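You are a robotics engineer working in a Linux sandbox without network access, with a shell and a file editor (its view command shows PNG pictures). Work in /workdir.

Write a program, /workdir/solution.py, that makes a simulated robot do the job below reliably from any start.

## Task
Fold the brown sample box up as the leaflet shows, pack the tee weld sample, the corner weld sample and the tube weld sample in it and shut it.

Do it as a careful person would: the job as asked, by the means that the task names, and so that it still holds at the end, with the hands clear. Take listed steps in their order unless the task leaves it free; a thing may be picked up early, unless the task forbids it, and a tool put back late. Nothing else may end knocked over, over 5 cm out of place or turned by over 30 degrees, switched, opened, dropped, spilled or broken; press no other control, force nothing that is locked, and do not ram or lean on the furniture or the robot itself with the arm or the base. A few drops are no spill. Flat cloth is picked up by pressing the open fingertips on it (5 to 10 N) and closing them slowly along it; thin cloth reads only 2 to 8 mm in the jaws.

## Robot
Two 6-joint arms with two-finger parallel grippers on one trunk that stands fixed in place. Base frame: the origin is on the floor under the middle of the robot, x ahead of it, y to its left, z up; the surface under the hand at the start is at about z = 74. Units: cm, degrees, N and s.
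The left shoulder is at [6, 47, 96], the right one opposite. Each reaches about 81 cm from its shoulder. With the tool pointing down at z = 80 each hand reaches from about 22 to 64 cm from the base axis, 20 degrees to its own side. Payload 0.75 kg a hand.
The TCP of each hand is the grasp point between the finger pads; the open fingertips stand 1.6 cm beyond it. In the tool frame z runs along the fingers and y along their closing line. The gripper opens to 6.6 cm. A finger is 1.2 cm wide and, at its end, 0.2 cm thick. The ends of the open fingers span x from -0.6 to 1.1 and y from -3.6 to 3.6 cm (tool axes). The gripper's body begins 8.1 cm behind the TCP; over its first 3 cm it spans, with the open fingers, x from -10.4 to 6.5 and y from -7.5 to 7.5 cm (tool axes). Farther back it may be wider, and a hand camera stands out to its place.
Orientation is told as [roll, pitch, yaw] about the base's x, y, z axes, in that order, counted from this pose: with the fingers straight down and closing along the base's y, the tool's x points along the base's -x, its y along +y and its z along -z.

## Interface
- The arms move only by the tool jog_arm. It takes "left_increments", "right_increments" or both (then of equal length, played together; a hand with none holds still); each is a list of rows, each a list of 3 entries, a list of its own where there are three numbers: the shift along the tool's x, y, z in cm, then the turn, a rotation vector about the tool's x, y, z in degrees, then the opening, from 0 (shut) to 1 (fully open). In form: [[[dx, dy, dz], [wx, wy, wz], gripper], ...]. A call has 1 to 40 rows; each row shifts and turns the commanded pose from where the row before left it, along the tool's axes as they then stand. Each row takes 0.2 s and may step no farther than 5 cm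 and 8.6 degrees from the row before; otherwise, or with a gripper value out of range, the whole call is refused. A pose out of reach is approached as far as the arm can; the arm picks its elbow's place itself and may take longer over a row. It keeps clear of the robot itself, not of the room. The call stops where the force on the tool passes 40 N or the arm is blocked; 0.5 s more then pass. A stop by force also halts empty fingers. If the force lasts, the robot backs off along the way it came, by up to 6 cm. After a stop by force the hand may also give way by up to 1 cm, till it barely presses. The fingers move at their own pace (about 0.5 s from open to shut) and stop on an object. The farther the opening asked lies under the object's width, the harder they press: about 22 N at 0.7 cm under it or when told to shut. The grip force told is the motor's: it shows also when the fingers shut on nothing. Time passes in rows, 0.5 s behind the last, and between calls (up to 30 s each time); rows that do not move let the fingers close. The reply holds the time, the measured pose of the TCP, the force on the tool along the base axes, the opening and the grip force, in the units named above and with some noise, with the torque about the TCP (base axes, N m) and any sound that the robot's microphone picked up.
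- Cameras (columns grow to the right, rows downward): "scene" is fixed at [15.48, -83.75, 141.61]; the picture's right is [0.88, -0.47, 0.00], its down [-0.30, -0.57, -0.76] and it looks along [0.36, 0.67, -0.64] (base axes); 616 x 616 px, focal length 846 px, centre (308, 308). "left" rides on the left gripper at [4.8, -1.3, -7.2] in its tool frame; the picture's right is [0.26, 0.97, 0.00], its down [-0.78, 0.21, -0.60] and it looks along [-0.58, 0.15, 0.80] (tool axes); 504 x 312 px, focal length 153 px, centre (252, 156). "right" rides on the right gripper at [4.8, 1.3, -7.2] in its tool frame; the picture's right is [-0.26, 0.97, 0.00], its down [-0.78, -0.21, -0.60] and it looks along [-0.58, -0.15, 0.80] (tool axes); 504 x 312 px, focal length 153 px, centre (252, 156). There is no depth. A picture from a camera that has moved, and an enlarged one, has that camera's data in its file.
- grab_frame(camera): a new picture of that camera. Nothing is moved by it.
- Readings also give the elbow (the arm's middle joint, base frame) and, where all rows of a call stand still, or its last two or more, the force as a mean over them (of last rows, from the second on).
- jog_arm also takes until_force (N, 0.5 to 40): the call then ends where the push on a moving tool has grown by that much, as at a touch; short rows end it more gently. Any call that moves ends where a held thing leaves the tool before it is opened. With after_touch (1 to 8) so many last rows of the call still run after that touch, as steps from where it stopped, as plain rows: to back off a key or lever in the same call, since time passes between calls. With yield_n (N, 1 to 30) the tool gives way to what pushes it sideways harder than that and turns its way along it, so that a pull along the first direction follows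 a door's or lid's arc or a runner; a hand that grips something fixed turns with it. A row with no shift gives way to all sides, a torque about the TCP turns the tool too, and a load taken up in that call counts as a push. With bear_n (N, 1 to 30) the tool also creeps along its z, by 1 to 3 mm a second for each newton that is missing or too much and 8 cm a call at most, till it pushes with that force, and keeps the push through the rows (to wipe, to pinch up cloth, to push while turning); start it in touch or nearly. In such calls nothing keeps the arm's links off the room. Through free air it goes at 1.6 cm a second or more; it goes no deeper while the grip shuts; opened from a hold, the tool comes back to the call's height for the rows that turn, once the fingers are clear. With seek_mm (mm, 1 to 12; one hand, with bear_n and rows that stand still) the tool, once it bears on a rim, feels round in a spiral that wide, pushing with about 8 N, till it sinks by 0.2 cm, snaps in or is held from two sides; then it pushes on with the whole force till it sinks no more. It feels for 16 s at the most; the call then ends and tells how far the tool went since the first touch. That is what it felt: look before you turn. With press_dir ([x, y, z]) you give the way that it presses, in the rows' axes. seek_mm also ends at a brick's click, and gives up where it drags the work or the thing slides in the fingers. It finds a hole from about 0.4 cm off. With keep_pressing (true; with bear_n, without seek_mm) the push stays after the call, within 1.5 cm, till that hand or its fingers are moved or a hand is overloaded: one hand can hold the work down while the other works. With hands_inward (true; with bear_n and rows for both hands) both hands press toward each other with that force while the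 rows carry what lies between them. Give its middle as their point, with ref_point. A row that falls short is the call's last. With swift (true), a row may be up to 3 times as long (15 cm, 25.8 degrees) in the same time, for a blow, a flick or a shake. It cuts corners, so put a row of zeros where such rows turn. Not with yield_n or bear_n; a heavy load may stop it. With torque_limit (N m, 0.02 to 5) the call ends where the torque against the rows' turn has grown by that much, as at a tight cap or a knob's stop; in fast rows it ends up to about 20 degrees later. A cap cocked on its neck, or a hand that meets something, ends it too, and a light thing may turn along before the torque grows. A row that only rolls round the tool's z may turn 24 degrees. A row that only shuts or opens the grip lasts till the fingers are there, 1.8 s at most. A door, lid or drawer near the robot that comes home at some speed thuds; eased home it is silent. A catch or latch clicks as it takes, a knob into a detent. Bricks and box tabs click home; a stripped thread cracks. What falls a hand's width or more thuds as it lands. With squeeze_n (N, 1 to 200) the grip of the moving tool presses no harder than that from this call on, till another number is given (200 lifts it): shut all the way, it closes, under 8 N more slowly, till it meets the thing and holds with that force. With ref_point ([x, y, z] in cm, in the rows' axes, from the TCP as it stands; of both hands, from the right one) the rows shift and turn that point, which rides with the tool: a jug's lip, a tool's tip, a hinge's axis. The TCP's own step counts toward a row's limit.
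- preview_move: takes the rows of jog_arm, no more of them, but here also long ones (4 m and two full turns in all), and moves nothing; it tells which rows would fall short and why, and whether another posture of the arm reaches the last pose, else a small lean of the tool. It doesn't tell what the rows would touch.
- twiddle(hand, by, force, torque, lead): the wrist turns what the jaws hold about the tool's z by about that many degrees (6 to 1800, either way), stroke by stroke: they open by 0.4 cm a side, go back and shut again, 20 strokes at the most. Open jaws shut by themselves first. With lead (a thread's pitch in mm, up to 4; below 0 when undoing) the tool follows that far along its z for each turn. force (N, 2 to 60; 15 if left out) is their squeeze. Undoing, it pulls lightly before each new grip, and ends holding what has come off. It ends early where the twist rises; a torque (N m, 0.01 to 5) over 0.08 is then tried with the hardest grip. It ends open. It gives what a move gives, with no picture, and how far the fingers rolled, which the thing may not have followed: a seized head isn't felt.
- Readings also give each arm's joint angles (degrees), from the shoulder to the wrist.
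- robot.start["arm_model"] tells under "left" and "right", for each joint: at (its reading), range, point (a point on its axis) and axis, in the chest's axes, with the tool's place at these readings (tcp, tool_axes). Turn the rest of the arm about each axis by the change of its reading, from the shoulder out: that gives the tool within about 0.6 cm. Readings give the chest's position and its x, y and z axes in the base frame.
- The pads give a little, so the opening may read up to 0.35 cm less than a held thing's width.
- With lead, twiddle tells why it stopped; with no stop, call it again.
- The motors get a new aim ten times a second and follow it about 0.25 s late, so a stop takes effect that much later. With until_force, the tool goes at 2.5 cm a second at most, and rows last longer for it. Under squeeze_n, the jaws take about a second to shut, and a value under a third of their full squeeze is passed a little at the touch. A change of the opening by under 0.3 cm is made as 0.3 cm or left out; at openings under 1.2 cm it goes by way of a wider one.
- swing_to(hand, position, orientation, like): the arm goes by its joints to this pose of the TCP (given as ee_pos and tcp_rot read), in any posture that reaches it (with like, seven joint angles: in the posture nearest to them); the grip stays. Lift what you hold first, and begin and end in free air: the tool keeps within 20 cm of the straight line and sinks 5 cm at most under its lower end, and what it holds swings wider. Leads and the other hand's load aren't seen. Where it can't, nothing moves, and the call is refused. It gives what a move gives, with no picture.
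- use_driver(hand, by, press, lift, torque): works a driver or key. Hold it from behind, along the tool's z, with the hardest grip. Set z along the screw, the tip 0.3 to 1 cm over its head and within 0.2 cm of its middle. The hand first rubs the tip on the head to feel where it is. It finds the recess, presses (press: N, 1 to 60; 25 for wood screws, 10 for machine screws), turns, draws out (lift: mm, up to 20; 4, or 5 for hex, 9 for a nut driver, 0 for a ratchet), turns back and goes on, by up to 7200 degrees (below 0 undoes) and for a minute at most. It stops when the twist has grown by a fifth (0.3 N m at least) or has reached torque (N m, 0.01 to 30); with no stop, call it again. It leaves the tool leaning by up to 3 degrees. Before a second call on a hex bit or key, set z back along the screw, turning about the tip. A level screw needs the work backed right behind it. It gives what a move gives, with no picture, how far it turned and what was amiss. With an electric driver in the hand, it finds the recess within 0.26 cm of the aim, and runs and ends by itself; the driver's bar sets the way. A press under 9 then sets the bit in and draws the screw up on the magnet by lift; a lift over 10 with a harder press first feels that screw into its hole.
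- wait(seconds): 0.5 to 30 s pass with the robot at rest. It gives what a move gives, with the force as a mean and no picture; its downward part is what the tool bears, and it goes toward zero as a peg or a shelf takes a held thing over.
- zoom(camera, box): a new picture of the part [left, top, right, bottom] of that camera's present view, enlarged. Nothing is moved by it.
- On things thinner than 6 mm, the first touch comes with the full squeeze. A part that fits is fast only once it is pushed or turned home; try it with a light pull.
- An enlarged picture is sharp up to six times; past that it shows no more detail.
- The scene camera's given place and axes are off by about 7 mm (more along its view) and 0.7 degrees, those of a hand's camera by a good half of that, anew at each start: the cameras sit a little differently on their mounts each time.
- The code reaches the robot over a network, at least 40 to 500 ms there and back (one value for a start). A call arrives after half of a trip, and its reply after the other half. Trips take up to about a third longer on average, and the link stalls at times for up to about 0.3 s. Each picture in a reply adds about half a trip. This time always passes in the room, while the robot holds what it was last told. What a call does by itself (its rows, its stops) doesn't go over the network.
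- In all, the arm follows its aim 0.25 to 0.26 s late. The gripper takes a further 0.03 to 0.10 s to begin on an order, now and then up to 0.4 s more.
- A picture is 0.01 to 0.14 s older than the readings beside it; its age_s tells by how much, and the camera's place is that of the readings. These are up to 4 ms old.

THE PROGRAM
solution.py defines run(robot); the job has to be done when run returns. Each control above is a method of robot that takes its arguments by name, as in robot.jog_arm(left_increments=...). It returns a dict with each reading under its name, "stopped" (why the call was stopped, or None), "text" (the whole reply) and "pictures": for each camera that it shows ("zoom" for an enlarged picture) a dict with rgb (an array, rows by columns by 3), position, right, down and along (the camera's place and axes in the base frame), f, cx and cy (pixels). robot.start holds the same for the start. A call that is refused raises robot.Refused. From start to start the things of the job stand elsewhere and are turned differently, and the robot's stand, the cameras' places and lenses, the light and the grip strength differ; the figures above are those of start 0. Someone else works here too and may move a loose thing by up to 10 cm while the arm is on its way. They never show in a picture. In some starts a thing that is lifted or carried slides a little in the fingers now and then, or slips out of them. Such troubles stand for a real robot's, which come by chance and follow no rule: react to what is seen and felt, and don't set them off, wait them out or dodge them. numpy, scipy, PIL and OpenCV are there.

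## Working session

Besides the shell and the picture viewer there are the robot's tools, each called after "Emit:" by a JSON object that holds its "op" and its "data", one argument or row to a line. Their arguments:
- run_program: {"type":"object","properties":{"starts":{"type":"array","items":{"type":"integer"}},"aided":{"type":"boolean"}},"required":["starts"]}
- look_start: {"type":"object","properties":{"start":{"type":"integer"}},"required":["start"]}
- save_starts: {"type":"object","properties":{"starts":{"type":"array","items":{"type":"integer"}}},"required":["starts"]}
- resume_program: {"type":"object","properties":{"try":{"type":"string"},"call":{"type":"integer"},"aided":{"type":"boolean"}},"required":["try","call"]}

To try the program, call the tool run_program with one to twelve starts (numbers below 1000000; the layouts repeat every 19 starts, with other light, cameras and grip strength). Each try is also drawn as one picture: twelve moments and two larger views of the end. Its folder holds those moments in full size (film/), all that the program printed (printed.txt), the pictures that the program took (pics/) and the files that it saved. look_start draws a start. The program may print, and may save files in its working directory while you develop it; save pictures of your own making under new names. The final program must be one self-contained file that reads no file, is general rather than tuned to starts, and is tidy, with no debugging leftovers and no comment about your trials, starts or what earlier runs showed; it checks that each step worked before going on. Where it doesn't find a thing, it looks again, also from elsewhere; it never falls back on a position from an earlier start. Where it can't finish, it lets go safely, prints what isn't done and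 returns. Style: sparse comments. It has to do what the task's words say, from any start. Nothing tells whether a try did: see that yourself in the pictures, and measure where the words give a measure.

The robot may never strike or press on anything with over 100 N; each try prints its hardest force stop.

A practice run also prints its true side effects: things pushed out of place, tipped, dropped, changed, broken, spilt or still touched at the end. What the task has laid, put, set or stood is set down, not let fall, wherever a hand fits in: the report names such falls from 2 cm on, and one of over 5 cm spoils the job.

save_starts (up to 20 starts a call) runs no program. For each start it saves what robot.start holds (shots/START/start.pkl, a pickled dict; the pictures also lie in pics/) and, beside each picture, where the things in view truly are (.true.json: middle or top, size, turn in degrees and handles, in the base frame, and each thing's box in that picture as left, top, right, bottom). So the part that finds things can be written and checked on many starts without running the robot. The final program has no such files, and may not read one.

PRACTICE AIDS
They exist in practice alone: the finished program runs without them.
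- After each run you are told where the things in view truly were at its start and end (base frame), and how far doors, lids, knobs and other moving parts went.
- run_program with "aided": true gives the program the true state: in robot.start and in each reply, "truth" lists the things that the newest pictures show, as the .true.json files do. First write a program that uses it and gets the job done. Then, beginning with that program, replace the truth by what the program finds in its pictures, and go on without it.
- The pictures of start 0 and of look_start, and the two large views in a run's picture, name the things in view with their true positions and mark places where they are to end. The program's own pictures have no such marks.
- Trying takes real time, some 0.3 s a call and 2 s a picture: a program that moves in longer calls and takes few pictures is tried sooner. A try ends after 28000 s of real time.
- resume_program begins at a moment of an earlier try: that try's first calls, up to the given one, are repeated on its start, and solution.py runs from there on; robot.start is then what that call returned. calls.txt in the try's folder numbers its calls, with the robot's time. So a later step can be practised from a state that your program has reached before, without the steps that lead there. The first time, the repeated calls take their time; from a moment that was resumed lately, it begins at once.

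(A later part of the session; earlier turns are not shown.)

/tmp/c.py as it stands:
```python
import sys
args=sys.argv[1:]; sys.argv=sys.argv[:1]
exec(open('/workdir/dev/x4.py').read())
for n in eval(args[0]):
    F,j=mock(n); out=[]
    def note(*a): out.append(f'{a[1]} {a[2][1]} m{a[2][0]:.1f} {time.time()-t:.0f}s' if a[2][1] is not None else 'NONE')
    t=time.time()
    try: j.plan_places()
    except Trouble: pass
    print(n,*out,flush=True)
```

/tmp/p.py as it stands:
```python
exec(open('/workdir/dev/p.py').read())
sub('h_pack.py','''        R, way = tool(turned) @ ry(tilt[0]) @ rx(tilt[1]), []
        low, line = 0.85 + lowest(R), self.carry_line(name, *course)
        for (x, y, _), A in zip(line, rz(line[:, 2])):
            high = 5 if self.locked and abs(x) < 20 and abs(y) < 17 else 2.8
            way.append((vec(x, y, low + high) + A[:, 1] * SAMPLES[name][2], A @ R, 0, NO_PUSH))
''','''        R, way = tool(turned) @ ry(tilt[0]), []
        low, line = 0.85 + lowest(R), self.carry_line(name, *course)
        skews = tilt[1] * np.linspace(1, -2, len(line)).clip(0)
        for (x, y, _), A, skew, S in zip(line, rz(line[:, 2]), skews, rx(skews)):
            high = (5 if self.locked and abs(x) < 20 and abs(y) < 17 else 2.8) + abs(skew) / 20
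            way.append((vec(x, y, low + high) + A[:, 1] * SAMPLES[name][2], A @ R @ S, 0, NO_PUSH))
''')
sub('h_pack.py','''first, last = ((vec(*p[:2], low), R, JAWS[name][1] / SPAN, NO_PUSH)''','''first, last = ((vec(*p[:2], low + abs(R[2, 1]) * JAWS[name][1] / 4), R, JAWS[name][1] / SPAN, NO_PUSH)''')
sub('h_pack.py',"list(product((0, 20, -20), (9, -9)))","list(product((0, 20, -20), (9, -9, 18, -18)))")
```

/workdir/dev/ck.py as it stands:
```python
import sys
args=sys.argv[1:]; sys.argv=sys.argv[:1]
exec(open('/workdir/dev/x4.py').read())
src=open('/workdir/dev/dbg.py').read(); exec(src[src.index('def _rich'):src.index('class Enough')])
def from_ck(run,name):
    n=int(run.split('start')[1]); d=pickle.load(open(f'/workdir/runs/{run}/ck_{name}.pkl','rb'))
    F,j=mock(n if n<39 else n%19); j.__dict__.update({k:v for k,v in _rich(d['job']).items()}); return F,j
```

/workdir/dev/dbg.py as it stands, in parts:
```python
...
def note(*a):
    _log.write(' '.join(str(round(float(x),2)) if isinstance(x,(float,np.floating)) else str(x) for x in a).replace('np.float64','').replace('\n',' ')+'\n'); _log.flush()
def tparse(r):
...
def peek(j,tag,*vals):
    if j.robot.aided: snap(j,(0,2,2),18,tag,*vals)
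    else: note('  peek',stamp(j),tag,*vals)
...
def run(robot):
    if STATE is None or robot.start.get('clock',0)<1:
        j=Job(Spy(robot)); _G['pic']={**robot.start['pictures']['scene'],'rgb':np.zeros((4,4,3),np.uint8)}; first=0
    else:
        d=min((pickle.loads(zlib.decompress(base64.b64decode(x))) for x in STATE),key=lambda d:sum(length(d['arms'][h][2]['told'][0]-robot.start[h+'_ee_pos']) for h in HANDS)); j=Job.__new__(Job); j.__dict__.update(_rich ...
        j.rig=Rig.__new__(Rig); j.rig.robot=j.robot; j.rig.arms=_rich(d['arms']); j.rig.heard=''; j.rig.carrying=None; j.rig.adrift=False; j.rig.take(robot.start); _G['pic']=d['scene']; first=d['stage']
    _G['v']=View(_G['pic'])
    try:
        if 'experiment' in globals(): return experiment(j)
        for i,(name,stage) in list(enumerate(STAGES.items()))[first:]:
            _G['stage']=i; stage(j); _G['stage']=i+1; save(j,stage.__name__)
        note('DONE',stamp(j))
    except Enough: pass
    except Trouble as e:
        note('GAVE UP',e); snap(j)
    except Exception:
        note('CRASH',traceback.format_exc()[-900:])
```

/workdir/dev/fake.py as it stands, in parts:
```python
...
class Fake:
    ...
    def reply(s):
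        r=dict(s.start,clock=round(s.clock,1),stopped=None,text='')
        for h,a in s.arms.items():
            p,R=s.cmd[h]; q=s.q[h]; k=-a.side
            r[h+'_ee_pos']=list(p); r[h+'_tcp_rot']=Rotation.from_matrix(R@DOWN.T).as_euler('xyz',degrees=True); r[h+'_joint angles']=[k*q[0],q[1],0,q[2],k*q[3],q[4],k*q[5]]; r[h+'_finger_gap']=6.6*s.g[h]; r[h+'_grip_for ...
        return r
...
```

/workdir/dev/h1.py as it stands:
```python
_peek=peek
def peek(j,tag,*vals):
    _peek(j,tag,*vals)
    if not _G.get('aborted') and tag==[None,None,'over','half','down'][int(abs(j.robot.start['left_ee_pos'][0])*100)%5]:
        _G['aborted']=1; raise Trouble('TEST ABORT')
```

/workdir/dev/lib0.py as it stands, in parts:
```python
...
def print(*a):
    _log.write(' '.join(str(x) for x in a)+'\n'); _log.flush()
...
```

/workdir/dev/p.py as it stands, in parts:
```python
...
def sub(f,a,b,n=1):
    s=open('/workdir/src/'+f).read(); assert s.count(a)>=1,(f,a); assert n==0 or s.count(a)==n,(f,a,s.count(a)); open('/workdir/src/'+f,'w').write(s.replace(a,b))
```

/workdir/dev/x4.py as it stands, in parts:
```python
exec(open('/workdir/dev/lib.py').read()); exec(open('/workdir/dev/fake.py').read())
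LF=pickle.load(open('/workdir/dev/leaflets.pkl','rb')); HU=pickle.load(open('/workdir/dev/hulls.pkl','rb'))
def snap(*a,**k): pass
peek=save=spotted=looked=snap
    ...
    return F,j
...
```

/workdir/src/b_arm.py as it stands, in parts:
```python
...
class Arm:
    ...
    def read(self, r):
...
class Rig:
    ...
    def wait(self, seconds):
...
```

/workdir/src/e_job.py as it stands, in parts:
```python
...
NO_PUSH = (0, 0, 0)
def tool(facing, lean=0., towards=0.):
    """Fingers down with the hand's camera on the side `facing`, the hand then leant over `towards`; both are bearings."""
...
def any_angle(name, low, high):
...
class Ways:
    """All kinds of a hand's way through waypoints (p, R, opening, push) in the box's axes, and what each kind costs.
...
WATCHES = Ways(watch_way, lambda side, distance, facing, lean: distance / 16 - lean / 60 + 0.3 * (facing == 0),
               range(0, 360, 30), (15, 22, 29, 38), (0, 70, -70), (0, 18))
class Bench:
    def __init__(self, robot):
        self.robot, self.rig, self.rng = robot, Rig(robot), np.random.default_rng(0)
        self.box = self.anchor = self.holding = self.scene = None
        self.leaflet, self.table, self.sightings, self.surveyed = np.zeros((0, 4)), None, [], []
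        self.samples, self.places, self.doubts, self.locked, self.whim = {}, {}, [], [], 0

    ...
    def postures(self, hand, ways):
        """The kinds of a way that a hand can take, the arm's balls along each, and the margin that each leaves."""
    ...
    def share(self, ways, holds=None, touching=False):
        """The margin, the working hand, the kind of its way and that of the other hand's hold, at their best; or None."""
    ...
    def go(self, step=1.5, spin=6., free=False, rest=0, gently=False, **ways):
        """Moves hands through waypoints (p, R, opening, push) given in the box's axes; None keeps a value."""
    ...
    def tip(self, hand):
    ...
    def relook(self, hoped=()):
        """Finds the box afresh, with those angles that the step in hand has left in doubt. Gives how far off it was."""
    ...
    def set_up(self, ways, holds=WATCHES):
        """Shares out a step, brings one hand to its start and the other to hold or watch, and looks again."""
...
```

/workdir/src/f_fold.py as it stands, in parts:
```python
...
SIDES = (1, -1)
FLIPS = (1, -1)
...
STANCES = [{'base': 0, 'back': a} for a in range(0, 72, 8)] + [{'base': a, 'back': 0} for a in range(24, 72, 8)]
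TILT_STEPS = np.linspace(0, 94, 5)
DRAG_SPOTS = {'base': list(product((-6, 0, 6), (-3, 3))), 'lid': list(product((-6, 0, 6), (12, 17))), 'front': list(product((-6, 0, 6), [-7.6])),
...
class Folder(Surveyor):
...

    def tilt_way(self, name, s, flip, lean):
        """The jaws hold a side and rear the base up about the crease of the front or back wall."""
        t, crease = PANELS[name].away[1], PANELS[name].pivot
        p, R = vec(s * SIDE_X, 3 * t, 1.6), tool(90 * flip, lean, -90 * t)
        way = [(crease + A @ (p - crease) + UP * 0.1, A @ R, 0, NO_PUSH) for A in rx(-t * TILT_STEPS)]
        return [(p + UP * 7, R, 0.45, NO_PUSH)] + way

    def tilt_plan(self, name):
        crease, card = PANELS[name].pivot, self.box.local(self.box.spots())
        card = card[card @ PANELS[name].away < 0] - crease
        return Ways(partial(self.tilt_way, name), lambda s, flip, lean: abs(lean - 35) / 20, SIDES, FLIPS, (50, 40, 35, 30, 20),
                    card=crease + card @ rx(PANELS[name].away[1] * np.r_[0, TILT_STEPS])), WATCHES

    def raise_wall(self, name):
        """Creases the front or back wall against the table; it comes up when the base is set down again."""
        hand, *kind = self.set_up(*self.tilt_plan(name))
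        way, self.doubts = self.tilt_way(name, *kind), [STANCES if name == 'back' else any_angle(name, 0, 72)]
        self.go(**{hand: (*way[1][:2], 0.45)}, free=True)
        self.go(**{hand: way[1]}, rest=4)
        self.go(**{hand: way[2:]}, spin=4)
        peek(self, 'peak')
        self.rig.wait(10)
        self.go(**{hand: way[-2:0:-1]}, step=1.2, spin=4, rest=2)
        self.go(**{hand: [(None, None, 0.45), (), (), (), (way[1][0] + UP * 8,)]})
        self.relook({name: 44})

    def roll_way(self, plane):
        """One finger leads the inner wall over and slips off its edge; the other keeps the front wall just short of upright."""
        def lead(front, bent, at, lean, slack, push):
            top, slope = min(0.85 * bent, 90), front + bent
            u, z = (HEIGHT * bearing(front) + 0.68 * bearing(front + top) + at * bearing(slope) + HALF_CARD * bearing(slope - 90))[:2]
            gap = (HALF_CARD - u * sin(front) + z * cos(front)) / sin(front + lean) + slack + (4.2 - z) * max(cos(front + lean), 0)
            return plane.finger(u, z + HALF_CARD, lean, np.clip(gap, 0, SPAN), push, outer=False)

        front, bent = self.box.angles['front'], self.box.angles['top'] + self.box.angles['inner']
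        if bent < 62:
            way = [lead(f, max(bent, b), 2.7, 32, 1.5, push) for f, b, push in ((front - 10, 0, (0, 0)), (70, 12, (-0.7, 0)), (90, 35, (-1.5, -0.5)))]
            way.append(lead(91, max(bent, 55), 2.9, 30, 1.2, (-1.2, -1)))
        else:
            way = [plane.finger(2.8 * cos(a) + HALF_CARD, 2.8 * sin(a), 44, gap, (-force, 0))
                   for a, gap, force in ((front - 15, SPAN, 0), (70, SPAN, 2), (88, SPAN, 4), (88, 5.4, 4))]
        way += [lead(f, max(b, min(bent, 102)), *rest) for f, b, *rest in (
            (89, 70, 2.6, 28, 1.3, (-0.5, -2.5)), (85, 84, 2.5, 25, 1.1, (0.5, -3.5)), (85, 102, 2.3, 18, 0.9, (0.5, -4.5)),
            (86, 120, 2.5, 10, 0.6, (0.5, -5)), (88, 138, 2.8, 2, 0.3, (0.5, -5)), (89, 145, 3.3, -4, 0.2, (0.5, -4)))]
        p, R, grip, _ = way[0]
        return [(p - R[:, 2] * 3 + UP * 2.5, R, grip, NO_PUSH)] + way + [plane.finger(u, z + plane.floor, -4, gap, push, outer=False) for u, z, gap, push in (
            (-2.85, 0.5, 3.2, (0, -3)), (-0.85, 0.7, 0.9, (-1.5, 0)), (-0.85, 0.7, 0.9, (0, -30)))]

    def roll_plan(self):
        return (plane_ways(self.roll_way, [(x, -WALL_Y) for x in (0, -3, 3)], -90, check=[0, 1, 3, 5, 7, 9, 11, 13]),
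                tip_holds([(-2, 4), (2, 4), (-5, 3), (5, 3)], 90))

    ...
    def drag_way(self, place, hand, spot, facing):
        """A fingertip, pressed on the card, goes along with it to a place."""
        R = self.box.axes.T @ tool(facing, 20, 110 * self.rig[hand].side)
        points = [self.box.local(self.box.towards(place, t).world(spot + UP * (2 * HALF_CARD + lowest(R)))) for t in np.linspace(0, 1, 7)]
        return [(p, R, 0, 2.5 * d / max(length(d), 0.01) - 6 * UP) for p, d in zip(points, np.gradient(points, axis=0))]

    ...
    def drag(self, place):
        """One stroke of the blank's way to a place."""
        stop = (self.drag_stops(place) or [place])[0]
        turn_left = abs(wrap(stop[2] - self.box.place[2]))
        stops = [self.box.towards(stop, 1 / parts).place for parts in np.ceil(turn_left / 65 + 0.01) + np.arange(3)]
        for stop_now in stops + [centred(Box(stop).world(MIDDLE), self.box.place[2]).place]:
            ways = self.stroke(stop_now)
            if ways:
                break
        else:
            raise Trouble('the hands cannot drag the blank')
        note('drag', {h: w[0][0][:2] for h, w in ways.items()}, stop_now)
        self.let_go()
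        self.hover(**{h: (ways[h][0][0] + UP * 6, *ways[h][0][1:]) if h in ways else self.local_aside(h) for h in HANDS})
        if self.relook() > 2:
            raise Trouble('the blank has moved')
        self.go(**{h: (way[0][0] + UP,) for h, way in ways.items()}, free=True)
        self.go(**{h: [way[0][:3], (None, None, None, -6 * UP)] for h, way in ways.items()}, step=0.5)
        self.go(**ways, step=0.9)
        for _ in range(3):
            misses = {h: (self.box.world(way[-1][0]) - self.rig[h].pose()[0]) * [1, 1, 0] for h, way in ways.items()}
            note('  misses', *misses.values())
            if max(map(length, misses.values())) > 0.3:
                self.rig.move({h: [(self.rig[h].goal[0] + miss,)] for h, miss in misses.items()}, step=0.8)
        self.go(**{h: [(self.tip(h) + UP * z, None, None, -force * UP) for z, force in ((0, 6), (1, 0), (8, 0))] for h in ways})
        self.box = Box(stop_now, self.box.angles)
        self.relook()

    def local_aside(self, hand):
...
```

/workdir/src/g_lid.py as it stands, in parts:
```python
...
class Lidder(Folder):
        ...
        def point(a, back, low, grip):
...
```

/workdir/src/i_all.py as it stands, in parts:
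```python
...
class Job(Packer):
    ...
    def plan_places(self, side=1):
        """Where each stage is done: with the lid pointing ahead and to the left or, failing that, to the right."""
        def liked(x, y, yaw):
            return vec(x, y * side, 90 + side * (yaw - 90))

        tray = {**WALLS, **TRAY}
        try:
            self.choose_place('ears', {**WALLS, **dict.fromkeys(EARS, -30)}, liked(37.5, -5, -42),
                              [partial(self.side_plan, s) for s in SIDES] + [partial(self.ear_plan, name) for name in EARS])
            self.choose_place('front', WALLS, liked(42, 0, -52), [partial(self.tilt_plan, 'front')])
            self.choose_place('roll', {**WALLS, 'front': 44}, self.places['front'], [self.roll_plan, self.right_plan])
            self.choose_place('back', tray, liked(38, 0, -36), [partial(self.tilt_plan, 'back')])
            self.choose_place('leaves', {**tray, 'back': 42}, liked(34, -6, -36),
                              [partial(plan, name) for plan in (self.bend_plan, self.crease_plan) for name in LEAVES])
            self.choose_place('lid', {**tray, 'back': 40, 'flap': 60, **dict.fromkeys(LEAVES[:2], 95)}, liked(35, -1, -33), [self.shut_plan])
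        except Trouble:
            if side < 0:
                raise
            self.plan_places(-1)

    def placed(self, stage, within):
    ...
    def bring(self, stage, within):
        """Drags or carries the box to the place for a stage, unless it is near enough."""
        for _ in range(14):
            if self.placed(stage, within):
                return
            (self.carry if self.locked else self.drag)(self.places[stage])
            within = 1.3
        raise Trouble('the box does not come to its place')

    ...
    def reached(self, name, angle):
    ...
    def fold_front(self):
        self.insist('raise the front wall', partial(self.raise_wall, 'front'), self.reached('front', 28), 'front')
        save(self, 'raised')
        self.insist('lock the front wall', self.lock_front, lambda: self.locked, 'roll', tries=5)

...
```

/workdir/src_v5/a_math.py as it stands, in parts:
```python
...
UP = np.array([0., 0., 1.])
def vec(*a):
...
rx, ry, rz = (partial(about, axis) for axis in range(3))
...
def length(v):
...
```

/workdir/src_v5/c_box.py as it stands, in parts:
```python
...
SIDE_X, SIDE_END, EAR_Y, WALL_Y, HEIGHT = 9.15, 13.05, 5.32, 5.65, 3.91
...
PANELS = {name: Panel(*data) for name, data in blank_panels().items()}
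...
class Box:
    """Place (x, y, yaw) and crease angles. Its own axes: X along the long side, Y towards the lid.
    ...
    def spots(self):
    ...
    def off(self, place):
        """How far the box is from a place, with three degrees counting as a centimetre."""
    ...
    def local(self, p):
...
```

Emit:
{"op": "resume_program", "data": {
  "try": "095_start38",
  "call": 317,
  "aided": true
}}

```text
start 38: the program ran to its end; ended at 556 s after 79 calls; force stops 0; side effects: none; picture: runs/097_start38/film.png
truly, at the start (base frame, cm): brown sample box middle [51.7, -21.9, 74.1], turned 146.0 degrees; tee weld sample middle [28.5, -13.5, 75.0], turned 110.0 degrees; corner weld sample middle [38.0, 8.0, 75.0], turned 0.0 degrees; tube weld sample middle [26.1, -36.3, 75.0], turned -33.0 degrees; brown sample box right side middle [42.5, -15.7, 74.1], turned to 0.0 degrees (shut 90.0, open 0.0); brown sample box right front ear middle [46.8, -9.3, 74.1], turned to -0.0 degrees (shut 90.0, open 0.0); brown sample box right back ear middle [38.3, -22.0, 74.1], turned to 0.0 degrees (shut 90.0, open 0.0); brown sample box right lid wing middle [35.0, -28.7, 74.1], turned to 0.0 degrees (shut 90.0, open 0.0); brown sample box lid flap middle [39.8, -39.7, 74.1], turned to 0.0 degrees (shut 90.0, open 0.0); brown sample box lid middle [43.5, -34.1, 74.1], turned to -0.0 degrees (shut 90.0, open 0.0); brown sample box back wall middle [47.4, -28.2, 74.1], turned to -0.0 degrees (shut 90.0, open 0.0); brown sample box front wall middle [56.0, -15.6, 74.1], turned to -0.0 degrees (shut 90.0, open 0.0); brown sample box wall top middle [57.2, -13.7, 74.1], turned to -0.0 degrees (shut 90.0, open 0.0); brown sample box inner wall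 middle [58.5, -11.8, 74.1], turned to 0.0 degrees (shut 90.0, open 0.0); brown sample box left lid wing middle [51.7, -40.0, 74.1], turned to 0.0 degrees (shut 90.0, open 0.0); brown sample box left back ear middle [56.7, -34.4, 74.1], turned to 0.0 degrees (shut 90.0, open 0.0)
truly, at the end (base frame, cm): brown sample box middle [43.4, 1.4, 74.1], turned -51.0 degrees; tee weld sample middle [37.0, -48.9, 75.0], turned 110.0 degrees; brown sample box inside top [43.5, 1.5, 74.3], turned -51.0 degrees; tube weld sample middle [26.1, -36.3, 75.0], turned -33.0 degrees; brown sample box left side middle [37.7, 8.5, 76.1], turned to 89.7 degrees (shut 90.0, open 0.0); brown sample box left front ear middle [34.9, 3.2, 76.1], turned to 85.9 degrees (shut 90.0, open 0.0); brown sample box left back ear middle [42.9, 10.0, 76.1], turned to 97.9 degrees (shut 90.0, open 0.0); brown sample box inner wall middle [35.2, -5.2, 78.5], turned to 1.4 degrees (shut 90.0, open 0.0); brown sample box wall top middle [36.5, -4.2, 76.9], turned to 1.4 degrees (shut 90.0, open 0.0); brown sample box front wall middle [37.9, -3.1, 75.4], turned to 40.6 degrees (shut 90.0, open 0.0); brown sample box back wall middle [49.3, 6.2, 74.2], turned to 0.0 degrees (shut 90.0, open 0.0); brown sample box right front ear middle [43.5, -7.4, 76.3], turned to 85.8 degrees (shut 90.0, open 0.0); brown sample box right back ear middle [51.8, -0.9, 76.2], turned to 97.0 degrees (shut 90.0, open 0.0); brown sample box left lid wing middle [48.7, 18.7, 74.2], turned to 0.3 degrees (shut 90.0, open 0.0); brown sample box right side middle [49.3, -5.8, 76.1], turned to 86.0 degrees (shut 90.0, open 0.0); brown sample box lid middle [54.9, 10.7, 74.2], turned to 0.1 degrees (shut 90.0, open 0.0)
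truly, parts that move: brown sample box right side turns from 90 (shut) to 0 (open) degrees: 0 at the start, 0 to 86.2 on the way, 86 at the end; brown sample box right front ear turns from 90 (shut) to 0 (open) degrees: -0 at the start, -0 to 88 on the way, 85.8 at the end; brown sample box right back ear turns from 90 (shut) to 0 (open) degrees: 0 at the start, 0 to 97.4 on the way, 97 at the end; brown sample box right lid wing turns from 90 (shut) to 0 (open) degrees: 0 at the start, 0 to 0 on the way, 0 at the end; brown sample box lid flap turns from 90 (shut) to 0 (open) degrees: 0 at the start, 0 to 0.3 on the way, 0.2 at the end; brown sample box lid turns from 90 (shut) to 0 (open) degrees: -0 at the start, -0 to 0.2 on the way, 0.1 at the end; brown sample box back wall turns from 90 (shut) to 0 (open) degrees: -0 at the start, -0.2 to 2.3 on the way, 0 at the end; brown sample box front wall turns from 90 (shut) to 0 (open) degrees: -0 at the start, -0 to 82.6 on the way, 40.6 at the end
```

```bash
cd /workdir; grep -E 'VARIANT|snap|STOP' runs/097_start38/log.txt | sed -E 's/(lbe|rbe|rfe|rs|wt|iw)=[0-9/-]+ //g' | cut -c1-170
```

```text
VARIANT 4.2 2.2 35 4 1.5 gap 0.19 grip 20.9 [ 0.05 -0.09  0.04]
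  snap #355 t=510 at 16 0.19 [-0.07 -0.85  0.05] ls=95/90 lfe=96/86 fw=0/12 [ 43.8   1.5 309. ] err[ 1.5  0.2 -0. ] TILT 16
  snap #357 t=512 at 24 0.19 [-0.08 -1.09  0.13] ls=95/90 lfe=96/86 fw=0/14 [ 43.8   1.5 309. ] err[ 2.2  0.7 -0. ] TILT 19
  snap #359 t=513 at 36 0.22 [-0.01 -1.23  0.05] ls=95/90 lfe=96/86 fw=0/17 [ 43.8   1.5 309. ] err[ 3.   1.3 -1. ] TILT 21
  snap #362 t=516 at 60 0.22 [-0.16 -0.43 -0.24] ls=95/90 lfe=96/84 fw=0/14 [ 43.8   1.5 309. ] err[ 3.8  1.8 -1. ] TILT 14
  snap #366 t=521 at 94 0.22 [ 0.36 -0.43  0.96] ls=95/87 lfe=96/83 fw=0/46 [ 43.8   1.5 309. ] err[ 4.3  3.1 -2. ] TILT 46
VARIANT 4.2 2.2 35 7 2.5 gap 0.19 grip 21.5 [ 0.04 -0.12  0.1 ]
  snap #380 t=537 at 16 0.19 [-0.2  -1.97  0.09] ls=97/90 lfe=96/80 fw=20/19 [ 44.    1.2 308.7] err[2.7 1.  0.7] TILT 16
  snap #382 t=539 at 24 0.19 [-0.24 -2.43  0.08] ls=97/89 lfe=96/81 fw=20/23 [ 44.    1.2 308.7] err[ 3.6  1.6 -0.3] TILT 23
  snap #384 t=540 at 36 0.22 [-0.22 -2.7   0.11] ls=97/89 lfe=96/83 fw=20/34 [ 44.    1.2 308.7] err[ 4.6  2.3 -1.3] TILT 34
  snap #387 t=543 at 60 0.19 [-0.03 -1.29  0.02] ls=97/89 lfe=96/87 fw=20/58 [ 44.    1.2 308.7] err[ 5.2  3.  -1.3] TILT 58
  snap #391 t=547 at 94 0.19 [ 0.52 -0.18  0.6 ] ls=97/91 lfe=96/89 fw=20/83 [ 44.    1.2 308.7] err[6.5 4.9 0.7] TILT 91
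```

```bash
cd /workdir; cat > /tmp/pa.py <<'EOF'
exec(open('/workdir/dev/p.py').read())
s=open('/workdir/src/f_fold.py').read()
a=s.index('    def tilt_way'); b=s.index('    def roll_way')
new='''    def tilt_way(self, name, s, flip, lean):
        """The jaws hold a side and rear the base up about the crease of the front or back wall. Should they slip, the ear stops them."""
        t, crease = PANELS[name].away[1], PANELS[name].pivot
        p, R = vec(s * SIDE_X, 4.2 * t, 2.1), tool(90 * flip, lean, -90 * t)
        way = [(crease + A @ (p - crease), A @ R, 0, vec(0, t * along, -down))
               for A, along, down in zip(rx(-t * TILT_STEPS), (0, 0, 2, 1.5, 0), (0, 0, 7, 7, 2))]
        return [(p + vec(0, -t, z), R, 0.45, NO_PUSH) for z in (7, 0)] + way

    def tilt_plan(self, name):
        crease, card = PANELS[name].pivot, self.box.local(self.box.spots())
        card = card[card @ PANELS[name].away < 0] - crease
        return Ways(partial(self.tilt_way, name), lambda s, flip, lean: abs(lean - 35) / 20, SIDES, FLIPS, (50, 45, 40, 35, 30),
                    card=crease + card @ rx(PANELS[name].away[1] * np.r_[0, 0, TILT_STEPS])), WATCHES

    def raise_wall(self, name):
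        """Creases the front or back wall against the table; it comes up when the base is set down again."""
        hand, *kind = self.set_up(*self.tilt_plan(name))
        way, self.doubts = self.tilt_way(name, *kind), [STANCES if name == 'back' else any_angle(name, 0, 72)]
        self.go(**{hand: [way[1], (*way[2][:2], 0.45)]}, free=True)
        self.go(**{hand: way[2]}, rest=4)
        self.go(**{hand: way[3:]}, spin=4)
        peek(self, 'peak', self.tip(hand) - way[-1][0], self.rig.reply[hand + '_grip_force'])
        self.rig.wait(10)
        self.go(**{hand: [(*point[:3], NO_PUSH) for point in way[:1:-1]]}, step=1.2, spin=4, rest=2)
        self.go(**{hand: [(None, None, 0.45), (), (), way[1], way[0]]})
        self.relook({name: 44})

'''
open('/workdir/src/f_fold.py','w').write(s[:a]+new+s[b:])
sub('f_fold.py',"TILT_STEPS = np.linspace(0, 94, 5)","TILT_STEPS = vec(0, 14, 32, 62, 92)")
# drag: press harder when it slipped
sub('f_fold.py',"2.5 * d / max(length(d), 0.01) - 6 * UP)","(0.3 * d / max(length(d), 0.01) - UP) * self.press)")
sub('f_fold.py',"[way[0][:3], (None, None, None, -6 * UP)]","[way[0][:3], (None, None, None, -self.press * UP)]")
sub('f_fold.py',"for z, force in ((0, 6), (1, 0), (8, 0))]","for z, force in ((0, self.press), (1, 0), (8, 0))]")
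sub('f_fold.py',"""        self.box = Box(stop_now, self.box.angles)
        self.relook()
""","""        wanted, self.box = self.box.off(stop_now), Box(stop_now, self.box.angles)
        if self.relook() > 0.6 * wanted:
            self.press = min(self.press + 2, 12)
        note('  dragged', wanted, self.box.off(stop_now), self.press)
""")
sub('e_job.py',"self.samples, self.places, self.doubts, self.locked, self.whim = {}, {}, [], [], 0","self.samples, self.places, self.doubts, self.locked = {}, {}, [], []\n        self.whim, self.press = 0, 7")
sub('i_all.py',"""        for _ in range(14):
            if self.placed(stage, within):
                return
            (self.carry if self.locked else self.drag)(self.places[stage])
            within = 1.3
""","""        for strokes in range(14):
            if self.placed(stage, within):
                return
            (self.carry if self.locked else self.drag)(self.places[stage])
            within = max(1.3, 0.3 * strokes)
""")
EOF
python3 /tmp/pa.py; sed -i 's/j.rig=Rig.__new__(Rig);/j.press=7; j.rig=Rig.__new__(Rig);/' dev/dbg.py; timeout 550 python3 /tmp/c.py "[0,1,5,10,12,18]"
```

```text
0 ears [ 37.5  -8.  -42. ] m1.6 3s front [ 43.5   1.5 -52. ] m1.3 6s roll [ 42.    1.5 -46. ] m1.6 7s back [ 38.   0. -36.] m1.6 8s leaves [ 32.5  -6.  -42. ] m1.6 9s lid [ 35.  -1. -33.] m2.0 10s
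1 ears [ 39.  -8. -42.] m1.5 3s front [ 43.5   1.5 -52. ] m1.3 6s roll [ 42.    1.5 -46. ] m1.6 7s back [ 38.   0. -36.] m1.6 8s leaves [ 32.5  -6.  -48. ] m1.4 10s lid [ 35.  -1. -33.] m2.0 10s
5 ears [ 37.5  -8.  -42. ] m1.6 3s front [ 43.5   1.5 -52. ] m1.3 6s roll [ 42.    1.5 -46. ] m1.6 7s back [ 38.   0. -36.] m1.6 8s leaves [ 32.5  -6.  -42. ] m1.6 9s lid [ 35.  -1. -33.] m2.0 10s
10 ears [ 36.  10. -42.] m-1.1 5s front [ 43.5   1.5 -52. ] m1.3 7s roll [ 42.    1.5 -46. ] m1.6 7s back [ 38.   0. -36.] m1.6 8s leaves [ 37.   6. -12.] m-0.2 13s lid [ 38.   2. -39.] m1.3 13s
12 ears [ 37.5  -8.  -42. ] m1.6 3s front [ 43.5   1.5 -52. ] m1.3 4s roll [ 42.    1.5 -46. ] m1.6 5s back [ 38.   0. -36.] m1.6 6s leaves [ 32.5  -6.  -42. ] m1.6 7s lid [ 35.  -1. -33.] m2.0 7s
18 ears [ 37.5  -8.  -42. ] m1.6 1s front [ 43.5   1.5 -52. ] m1.3 4s roll [ 42.    1.5 -46. ] m1.6 4s back [ 38.   0. -36.] m1.6 5s leaves [ 32.5  -6.  -42. ] m1.6 6s lid [ 35.  -1. -33.] m2.0 6s
```

```bash
cd /workdir; cat > /tmp/t.py <<'EOF'
import sys
exec(open('/workdir/dev/ck.py').read())
F,j=from_ck('095_start39','raised')
def note(*a): pass
base=dict(j.box.angles)
for ang in ({'front':44,'top':0,'inner':0},{'front':52,'top':57,'inner':34},{'front':52,'top':80,'inner':54},{'front':52,'top':40,'inner':10}):
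    print(ang)
    for pl in ((42,1.5,-46),(43.5,1.5,-52),(43.6,-3.7,-34),(45.2,0.8,-56),(40,0,-46),(40,3,-40),(44,3,-40)):
        j.box=Box(vec(*pl),{**base,**ang}); ways,holds=j.roll_plan()
        k,b,m=j.postures('right',ways); k2,_,m2=j.postures('right',holds); k3,_,m3=j.postures('left',holds)
        print('  ',pl,len(k),m.max(initial=0).round(1),len(k3),j.share(ways,holds))
EOF
python3 /tmp/t.py 2>&1 | sed -E 's/np.float64//g; s/([0-9]\.[0-9]{2})[0-9]+/\1/g'
```

```text
{'front': 44, 'top': 0, 'inner': 0}
   (42, 1.5, -46) 14 2.2 320 ((2.21), 'right', (Plane((3.0), -1, -20),), ((2, 4), 40, 30, 0))
   (43.5, 1.5, -52) 12 1.1 261 ((0.84), 'right', (Plane((0.0), 1, 0),), ((-2, 4), 40, 30, 45))
   (43.6, -3.7, -34) 9 3.1 268 ((2.09), 'right', (Plane((3.0), -1, -20),), ((2, 4), 40, 30, 0))
   (45.2, 0.8, -56) 8 0.7 210 ((0.71), 'right', (Plane((3.0), 1, 0),), ((-2, 4), 40, 30, 0))
   (40, 0, -46) 7 2.1 326 ((2.14), 'right', (Plane((3.0), -1, -20),), ((2, 4), 40, 30, 0))
   (40, 3, -40) 12 1.8 409 ((1.82), 'right', (Plane((0.0), -1, -20),), ((-2, 4), 40, 0, 0))
   (44, 3, -40) 0 0.0 328 None
{'front': 52, 'top': 57, 'inner': 34}
   (42, 1.5, -46) 7 2.2 320 ((2.21), 'right', (Plane((3.0), -1, -20),), ((2, 4), 40, 30, 0))
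   (43.5, 1.5, -52) 2 0.8 261 ((0.75), 'right', (Plane((3.0), 1, 10),), ((-2, 4), 40, 30, 45))
   (43.6, -3.7, -34) 8 3.1 268 ((2.09), 'right', (Plane((3.0), -1, -20),), ((2, 4), 40, 30, 0))
   (45.2, 0.8, -56) 2 0.4 210 ((0.43), 'right', (Plane((0.0), 1, 0),), ((-2, 4), 40, 30, 45))
   (40, 0, -46) 6 2.6 326 ((2.43), 'right', (Plane((3.0), -1, -20),), ((2, 4), 40, 60, 0))
   (40, 3, -40) 8 1.8 409 ((1.82), 'right', (Plane((0.0), -1, -20),), ((-2, 4), 40, 0, 0))
   (44, 3, -40) 0 0.0 328 None
{'front': 52, 'top': 80, 'inner': 54}
   (42, 1.5, -46) 7 2.2 320 ((2.21), 'right', (Plane((3.0), -1, -20),), ((2, 4), 40, 30, 0))
   (43.5, 1.5, -52) 3 1.2 261 ((1.16), 'right', (Plane((3.0), -1, -20),), ((-5, 3), 12, 0, 0))
   (43.6, -3.7, -34) 8 3.1 268 ((2.09), 'right', (Plane((3.0), -1, -20),), ((2, 4), 40, 30, 0))
   (45.2, 0.8, -56) 2 0.4 210 ((0.43), 'right', (Plane((0.0), 1, 0),), ((-2, 4), 40, 30, 45))
   (40, 0, -46) 7 2.6 326 ((2.43), 'right', (Plane((3.0), -1, -20),), ((2, 4), 40, 60, 0))
   (40, 3, -40) 8 1.8 409 ((1.82), 'right', (Plane((0.0), -1, -20),), ((-2, 4), 40, 0, 0))
   (44, 3, -40) 0 0.0 328 None
{'front': 52, 'top': 40, 'inner': 10}
   (42, 1.5, -46) 20 2.3 320 ((2.21), 'right', (Plane((3.0), -1, -20),), ((2, 4), 40, 30, 0))
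   (43.5, 1.5, -52) 15 1.4 261 ((1.20), 'right', (Plane((0.0), -1, 0),), ((-2, 4), 40, 30, 45))
   (43.6, -3.7, -34) 18 3.1 268 ((2.09), 'right', (Plane((3.0), -1, -20),), ((2, 4), 40, 30, 0))
   (45.2, 0.8, -56) 10 1.3 210 ((1.24), 'right', (Plane((3.0), 1, 0),), ((-2, 4), 40, 30, 0))
   (40, 0, -46) 21 2.8 326 ((2.25), 'right', (Plane((3.0), -1, -20),), ((2, 4), 40, 30, 0))
   (40, 3, -40) 20 1.9 409 ((1.82), 'right', (Plane((0.0), -1, -20),), ((-2, 4), 40, 0, 0))
   (44, 3, -40) 0 0.0 328 None
```

```bash
cd /workdir; for d in runs/087_start* runs/090_start* runs/094_start*; do r=$(sed -n '/STEP lock the front/,/CHECKPOINT fold_front/p' $d/log.txt | awk '/share.*Plane/{s=$0} /snap.* (down|closed)|SOUND|TROUBLE/{if(!done){ if(s!=""){print s; s=""}; print; if($0~/SOUND|TROUBLE|closed/) done=1}}' | sed -E 's/(lbe|rbe|rfe|lfe|ls|rs)=[0-9/-]+ //g; s/ err.*//; s/  snap #[0-9]+ t=[0-9]+//; s/ +/ /g; s/=[0-9-]+\//=/g; s/([0-9]\.[0-9])[0-9]+/\1/g; s/[()]//g; s/, -?[0-9], [0-9], [0-9]+, -?[0-9]+, [0-9]+$//; s/share //; s/TROUBLE lock the front wall//' | tr '\n' '|' | sed -E 's/\[[^]]*\]\| closed/ closed/' | cut -c1-170); [ -n "$r" ] && echo "${d#runs/} $r"; done
```

```text
087_start19 3.0, 'right', Plane2.0, -1, -20,| down 0.1 fw=87 wt=94 iw=45  closed 0.8 fw=90 wt=70 iw=110 bw=1 [ 37.5 -4.2 317.1]|
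087_start20 1.6, 'right', Plane-2.0, -1, -20,| a hand was stopped: stopped in row 10 right hand: the force on the tool passed its limit at 40 N the readings are from after the stop; 
087_start21 1.0, 'right', Plane-2.0, -1, -20,| down -0.0 fw=91 wt=98 iw=39  closed 0.8 fw=90 wt=70 iw=110 [ 43.9 2.1 -42.3]|
087_start22 2.8, 'right', Plane2.0, -1, -20,| down 0.0 fw=88 wt=98 iw=37  closed 0.8 fw=90 wt=70 iw=110 [ 40.7 -1.4 -42.9]|
087_start23 2.1, 'right', Plane2.0, -1, -20,| down 0.1 fw=89 wt=98 iw=36  closed 0.8 fw=90 wt=70 iw=110 bw=1 [ 42.8 1.7 317.4]|
087_start25 0.3, 'right', Plane2.0, 1, -20,| down 0.0 fw=88 wt=97 iw=42  closed 2.0 fw=88 wt=82 iw=82 bw=2 [ 45.3 3. -48.2]|
087_start27 2.7, 'right', Plane2.0, -1, -20,| down -0.1 fw=88 wt=96 iw=45  closed 0.8 fw=90 wt=71 iw=109 bw=2 [ 39.3 -1.7 -43.1]|
090_start24 1.4, 'right', Plane-2.0, 1, -20,| a hand was stopped: stopped in row 9 right hand: the force on the tool passed its limit at 40 N the readings are from after the stop; th
090_start30 2.0, 'right', Plane2.0, -1, -20,| down 0.1 fw=88 wt=98 iw=40  closed 0.8 fw=90 wt=71 iw=110 bw=2 [ 42.3 1.7 -41.7]|
090_start32 1.6, 'right', Plane2.0, -1, -20,| down 0.0 fw=89 wt=98 iw=42  closed 0.8 fw=90 wt=70 iw=110 [ 39.5 -5.8 -44.6]|
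090_start33 2.6, 'right', Plane2.0, -1, -20,| down 0.0 fw=90 wt=98 iw=38  closed 0.8 fw=90 wt=70 iw=110 bw=2 [ 39.4 -3.6 -43.6]|
090_start34 2.5, 'right', Plane2.0, -1, -20,| down 0.0 fw=88 wt=98 iw=38  closed 0.8 fw=90 wt=69 iw=111 [ 39.4 -3.7 -44.3]|
090_start36 0.3, 'right', Plane2.0, -1, -10,| down 3.3 fw=93 wt=54 iw=40 [ 44.6 2.4 -42. ]| the inner wall does not go down|
090_start37 0.0, 'right', Plane2.0, 1, -20,| down 3.7 fw=96 wt=48 iw=33 [ 46.8 7. -75.9]| the inner wall does not go down|
094_start104 2.2, 'right', Plane2.0, -1, -20,| down 0.0 fw=87 wt=95 iw=37  closed 0.8 fw=90 wt=70 iw=110 [ 35.9 -2.8 -44.6]|
094_start107 3.0, 'right', Plane2.0, -1, -20,| down -0.1 fw=86 wt=84 iw=54  closed 0.8 fw=90 wt=68 iw=112 bw=1 [ 38.3 -4. -41.2]|
094_start20 0.8, 'right', Plane2.0, -1, 10,| down 2.3 fw=85 wt=90 iw=25 [ 44.2 2.7 -42.5]| the inner wall does not go down|
094_start24 1.6, 'right', Plane-2.0, -1, -20,| down -0.3 fw=87 wt=96 iw=33  closed 3.3 fw=84 wt=81 iw=52 [ 43.8 1.4 -41.3]|
094_start26 2.5, 'right', Plane2.0, -1, -20,| down -0.0 fw=88 wt=97 iw=37  closed 0.8 fw=90 wt=70 iw=110 bw=1 [ 41.9 -3.3 -42.3]|
094_start29 1.8, 'right', Plane2.0, 1, -10,| down 2.4 fw=84 wt=84 iw=33 [ 43.6 4.6 -72.2]| the inner wall does not go down|
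094_start35 2.6, 'right', Plane2.0, -1, -20,| down -0.1 fw=87 wt=88 iw=53  closed 0.8 fw=90 wt=70 iw=110 [ 37.6 -3.5 -44.4]|
094_start36 1.3, 'right', Plane-2.0, 1, -20,| down 0.1 fw=91 wt=99 iw=38  closed 0.8 fw=90 wt=70 iw=110 [ 43.7 2.1 -40.8]|
```

```bash
cd /workdir; cat > /tmp/pa.py <<'EOF'
exec(open('/workdir/dev/p.py').read())
sub('f_fold.py',"for x in (0, -3, 3)], -90, check","for x in (2, 0, -2)], -90, check")
sub('i_all.py',"self.places['front'], [self.roll_plan","liked(39.5, -2.5, -44), [self.roll_plan")
sub('i_all.py',"lambda: self.locked, 'roll', tries=5)","lambda: self.locked, 'roll', tries=7)")
sub('i_all.py',"self.reached('front', 28), 'front')","self.reached('front', 30), 'front', tries=5)")
EOF
python3 /tmp/pa.py; sed -i "s/\[None,None,'over','half','down'\]/[None,None,None,'half','down']/" dev/h1.py; timeout 500 python3 dev/x6.py "[0,10,12,16]" 2>&1 | tail; dev/mk.sh "" "" dev/h1.py
```

```text
0 20s 111:[ 3 13  9  3  4] 276:[ 3  9 10  1  1] 410:[ 2  4  6 -1  3] 447:[ 3 10 26  1 11] 564:[ 2 12  8  2  0] 651:[ 3 16 10  8  6] 690:[ 2 23 15  5 10]
10 23s 52:[13 13 12  5  4] 227:[1 4 2 2 0] 338:[2 9 3 0 2] 384:[ 3 12 12  1  8] 498:[ 2  7 10  3  1] 579:[ 2 11 11  7  6] 621:[ 2 15 19  4 10]
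12 21s 48:[ 7 12 10  5  5] 216:[ 3  9 10  0  1] 351:[ 2  4  6 -1  3] 387:[ 3 10 26  1 11] 504:[ 2 12  8  2  0] 593:[ 3  8 15  8  6] 633:[ 2 23 15  5 10]
16 27s 72:[ 7 12 16  4  5] 240:[ 3  9 10  0  1] 375:[ 2  4  6 -1  3] 412:[ 3 10 26  1 11] 529:[ 2 12  8  2  0] 615:[ 3 10 15  7  6] 655:[ 2 23 15  5 10]
```

Emit:
{"op": "run_program", "data": {
  "starts": [57,58,59,60,61,62,63,64,65,66,67,68],
  "aided": true
}}

```text
start 57: the program ran to its end; ended at 983 s after 636 calls; force stops 0; side effects: lab box is still touched; picture: runs/098_start57/film.png
truly, at the start (base frame, cm): brown sample box middle [51.7, -21.9, 74.1], turned 146.0 degrees; tee weld sample middle [28.5, -13.5, 75.0], turned 110.0 degrees; brown sample box inside top [51.6, -22.1, 74.3], turned 146.0 degrees; corner weld sample middle [38.0, 8.0, 75.0], turned 0.0 degrees; tube weld sample middle [26.1, -36.3, 75.0], turned -33.0 degrees; brown sample box right side middle [42.5, -15.7, 74.1], turned to 0.0 degrees (shut 90.0, open 0.0); brown sample box right front ear middle [46.8, -9.3, 74.1], turned to -0.0 degrees (shut 90.0, open 0.0); brown sample box right back ear middle [38.3, -22.0, 74.1], turned to 0.0 degrees (shut 90.0, open 0.0); brown sample box right lid wing middle [35.0, -28.7, 74.1], turned to 0.0 degrees (shut 90.0, open 0.0); brown sample box lid flap middle [39.8, -39.7, 74.1], turned to 0.0 degrees (shut 90.0, open 0.0); brown sample box lid middle [43.5, -34.1, 74.1], turned to -0.0 degrees (shut 90.0, open 0.0); brown sample box front wall middle [56.0, -15.6, 74.1], turned to -0.0 degrees (shut 90.0, open 0.0); brown sample box wall top middle [57.2, -13.7, 74.1], turned to -0.0 degrees (shut 90.0, open 0.0); brown sample box inner wall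 middle [58.5, -11.8, 74.1], turned to 0.0 degrees (shut 90.0, open 0.0); brown sample box back wall middle [47.4, -28.2, 74.1], turned to -0.0 degrees (shut 90.0, open 0.0); brown sample box left lid wing middle [51.7, -40.0, 74.1], turned to 0.0 degrees (shut 90.0, open 0.0)
truly, at the end (base frame, cm): brown sample box middle [39.3, -1.2, 74.1], turned -45.0 degrees; tee weld sample middle [32.0, -46.7, 75.0], turned 108.0 degrees; brown sample box inside top [39.4, -1.0, 74.3], turned -45.0 degrees; corner weld sample middle [26.6, 25.7, 75.0], turned 1.0 degrees; tube weld sample middle [26.1, -36.3, 75.0], turned -33.0 degrees; brown sample box back wall middle [44.7, 4.2, 74.2], turned to 0.5 degrees (shut 90.0, open 0.0); brown sample box inner wall middle [34.6, -5.8, 78.9], turned to 69.6 degrees (shut 90.0, open 0.0); brown sample box right back ear middle [47.8, -2.4, 76.0], turned to 91.6 degrees (shut 90.0, open 0.0); brown sample box wall top middle [33.5, -6.9, 77.6], turned to 25.7 degrees (shut 90.0, open 0.0); brown sample box front wall middle [34.4, -6.0, 75.7], turned to 52.0 degrees (shut 90.0, open 0.0); brown sample box left back ear middle [38.0, 7.3, 76.0], turned to 97.3 degrees (shut 90.0, open 0.0); brown sample box right side middle [45.7, -7.6, 76.1], turned to 91.4 degrees (shut 90.0, open 0.0); brown sample box right front ear middle [40.2, -9.7, 76.0], turned to 89.4 degrees (shut 90.0, open 0.0); brown sample box lid middle [49.7, 9.2, 74.2], turned to -0.5 degrees (shut 90.0, open 0.0); brown sample box left front ear middle [30.7, -0.2, 76.1], turned to 87.5 degrees (shut 90.0, open 0.0); brown sample box left side middle [32.8, 5.3, 76.1], turned to 90.8 degrees (shut 90.0, open 0.0)
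truly, parts that move: brown sample box right side turns from 90 (shut) to 0 (open) degrees: 0 at the start, -0.1 to 158 on the way, 91.4 at the end; brown sample box right front ear turns from 90 (shut) to 0 (open) degrees: -0 at the start, -69.4 to 165.3 on the way, 89.4 at the end; brown sample box right back ear turns from 90 (shut) to 0 (open) degrees: 0 at the start, -69.4 to 172 on the way, 91.6 at the end; brown sample box right lid wing turns from 90 (shut) to 0 (open) degrees: 0 at the start, 0 to 0.9 on the way, 0.8 at the end; brown sample box lid flap turns from 90 (shut) to 0 (open) degrees: 0 at the start, 0 to 0.7 on the way, 0.6 at the end; brown sample box lid turns from 90 (shut) to 0 (open) degrees: -0 at the start, -0.5 to 1 on the way, -0.5 at the end; brown sample box front wall turns from 90 (shut) to 0 (open) degrees: -0 at the start, -0.2 to 91.4 on the way, 52 at the end; brown sample box wall top turns from 90 (shut) to 0 (open) degrees: -0 at the start, -0.2 to 98.5 on the way, 25.7 at the end

start 58: the program ran to its end; ended at 859 s after 519 calls; force stops 0; side effects: none; picture: runs/098_start58/film.png
truly, at the start (base frame, cm): brown sample box middle [37.8, 7.5, 74.1], turned -41.0 degrees; tee weld sample middle [42.0, 33.8, 75.0], turned -104.0 degrees; brown sample box inside top [37.9, 7.7, 74.3], turned -41.0 degrees; corner weld sample middle [32.4, 24.4, 75.0], turned 0.0 degrees; tube weld sample middle [49.0, -17.0, 75.0], turned 41.0 degrees; brown sample box left lid wing middle [40.0, 25.5, 74.1], turned to 0.0 degrees (shut 90.0, open 0.0); sample box leaflet middle [61.2, 42.3, 87.3], turned -31.0 degrees; brown sample box left back ear middle [34.4, 20.5, 74.1], turned to 0.0 degrees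 (shut 90.0, open 0.0); brown sample box inner wall middle [29.8, -1.6, 74.1], turned to 0.0 degrees (shut 90.0, open 0.0); brown sample box lid flap middle [51.8, 23.7, 74.1], turned to 0.0 degrees (shut 90.0, open 0.0); brown sample box wall top middle [31.3, 0.1, 74.1], turned to -0.0 degrees (shut 90.0, open 0.0); brown sample box lid middle [47.5, 18.6, 74.1], turned to -0.0 degrees (shut 90.0, open 0.0); brown sample box front wall middle [32.8, 1.8, 74.1], turned to -0.0 degrees (shut 90.0, open 0.0); brown sample box right front ear middle [41.1, -5.6, 74.1], turned to -0.0 degrees (shut 90.0, open 0.0); brown sample box left side middle [29.4, 14.8, 74.1], turned to 0.0 degrees (shut 90.0, open 0.0); brown sample box back wall middle [42.8, 13.3, 74.1], turned to -0.0 degrees (shut 90.0, open 0.0)
truly, at the end (base frame, cm): brown sample box middle [34.0, -1.5, 74.1], turned -31.0 degrees; brown sample box inside top [34.1, -1.3, 74.3], turned -31.0 degrees; brown sample box wall top middle [31.2, -6.0, 78.1], turned to 79.2 degrees (shut 90.0, open 0.0); brown sample box front wall middle [31.0, -6.3, 76.1], turned to 89.4 degrees (shut 90.0, open 0.0); brown sample box inner wall middle [31.4, -5.7, 76.3], turned to 99.6 degrees (shut 90.0, open 0.0); brown sample box right side middle [41.7, -6.2, 76.1], turned to 91.9 degrees (shut 90.0, open 0.0); brown sample box right lid wing middle [41.6, -5.5, 76.3], turned to 94.7 degrees (shut 90.0, open 0.0); brown sample box left lid wing middle [26.9, 3.5, 76.3], turned to 94.5 degrees (shut 90.0, open 0.0); brown sample box left side middle [26.2, 3.3, 76.1], turned to 91.4 degrees (shut 90.0, open 0.0); brown sample box lid middle [34.3, -0.9, 77.7], turned to 96.6 degrees (shut 90.0, open 0.0); brown sample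 box back wall middle [37.0, 3.5, 76.1], turned to 87.1 degrees (shut 90.0, open 0.0); sample box leaflet middle [61.2, 42.3, 87.3], turned -31.0 degrees
truly, parts that move: brown sample box left lid wing turns from 90 (shut) to 0 (open) degrees: 0 at the start, 0 to 171.2 on the way, 94.5 at the end; brown sample box left back ear turns from 90 (shut) to 0 (open) degrees: 0 at the start, -62.9 to 172 on the way, 89.4 at the end; brown sample box inner wall turns from 90 (shut) to 0 (open) degrees: 0 at the start, 0 to 110.1 on the way, 99.6 at the end; brown sample box lid flap turns from 90 (shut) to 0 (open) degrees: 0 at the start, 0 to 91.3 on the way, 82.8 at the end; brown sample box wall top turns from 90 (shut) to 0 (open) degrees: -0 at the start, -0 to 98.3 on the way, 79.2 at the end; brown sample box lid turns from 90 (shut) to 0 (open) degrees: -0 at the start, -3 to 96.6 on the way, 96.6 at the end; brown sample box front wall turns from 90 (shut) to 0 (open) degrees: -0 at the start, -0 to 91.6 on the way, 89.4 at the end; brown sample box right front ear turns from 90 (shut) to 0 (open) degrees: -0 at the start, -47.2 to 164.2 on the way, 89.5 at the end

start 59: the program ran to its end; ended at 830 s after 527 calls; force stops 4, the hardest at 40 N; side effects: none; picture: runs/098_start59/film.png
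truly, at the start (base frame, cm): brown sample box middle [44.4, -2.5, 74.1], turned -20.0 degrees; tee weld sample middle [24.0, 7.6, 75.0], turned 24.0 degrees; brown sample box inside top [44.5, -2.4, 74.3], turned -20.0 degrees; corner weld sample middle [35.1, 26.5, 75.0], turned 74.0 degrees; tube weld sample middle [64.9, -13.8, 75.0], turned -152.0 degrees; brown sample box left lid wing middle [40.0, 15.0, 74.1], turned to 0.0 degrees (shut 90.0, open 0.0); brown sample box left back ear middle [36.5, 8.3, 74.1], turned to 0.0 degrees (shut 90.0, open 0.0); brown sample box inner wall middle [40.4, -14.0, 74.1], turned to 0.0 degrees (shut 90.0, open 0.0); brown sample box left front ear middle [31.4, -6.1, 74.1], turned to -0.0 degrees (shut 90.0, open 0.0); brown sample box wall top middle [41.1, -11.9, 74.1], turned to -0.0 degrees (shut 90.0, open 0.0); brown sample box lid middle [49.4, 11.4, 74.1], turned to -0.0 degrees (shut 90.0, open 0.0); brown sample box front wall middle [41.9, -9.7, 74.1], turned to -0.0 degrees (shut 90.0, open 0.0); brown sample box lid flap middle [51.6, 17.6, 74.1], turned to 0.0 degrees (shut 90.0, open 0.0); brown sample box back wall middle [47.0, 4.7, 74.1], turned to -0.0 degrees (shut 90.0, open 0.0); brown sample box left side middle [34.0, 1.2, 74.1], turned to 0.0 degrees (shut 90.0, open 0.0); brown sample box right front ear middle [52.3, -13.5, 74.1], turned to -0.0 degrees (shut 90.0, open 0.0)
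truly, at the end (base frame, cm): brown sample box middle [42.8, 0.7, 74.2], turned -37.0 degrees; tee weld sample middle [24.4, 12.5, 75.0], turned 25.0 degrees; brown sample box inside top [42.9, 0.8, 74.3], turned -37.0 degrees; corner weld sample middle [35.1, 26.5, 75.0], turned 74.0 degrees; tube weld sample middle [64.9, -13.8, 75.0], turned -152.0 degrees; brown sample box left lid wing middle [43.7, 18.7, 74.2], turned to 0.6 degrees (shut 90.0, open 0.0); brown sample box inner wall middle [38.3, -5.4, 79.8], turned to 15.3 degrees (shut 90.0, open 0.0); brown sample box left back ear middle [40.4, 9.0, 76.1], turned to 93.3 degrees (shut 90.0, open 0.0); brown sample box wall top middle [38.0, -5.8, 77.6], turned to 36.7 degrees (shut 90.0, open 0.0); brown sample box left side middle [35.5, 6.1, 76.1], turned to 90.7 degrees (shut 90.0, open 0.0); brown sample box front wall middle [38.7, -4.8, 75.7], turned to 52.7 degrees (shut 90.0, open 0.0); brown sample box right front ear middle [45.1, -7.6, 76.2], turned to 91.6 degrees (shut 90.0, open 0.0); brown sample box left front ear middle [34.2, 0.4, 76.1], turned to 90.1 degrees (shut 90.0, open 0.0); brown sample box lid middle [51.6, 12.5, 74.2], turned to -0.1 degrees (shut 90.0, open 0.0); brown sample box lid flap middle [55.6, 17.8, 74.2], turned to 0.7 degrees (shut 90.0, open 0.0); brown sample box back wall middle [47.3, 6.8, 74.2], turned to 0.0 degrees (shut 90.0, open 0.0)
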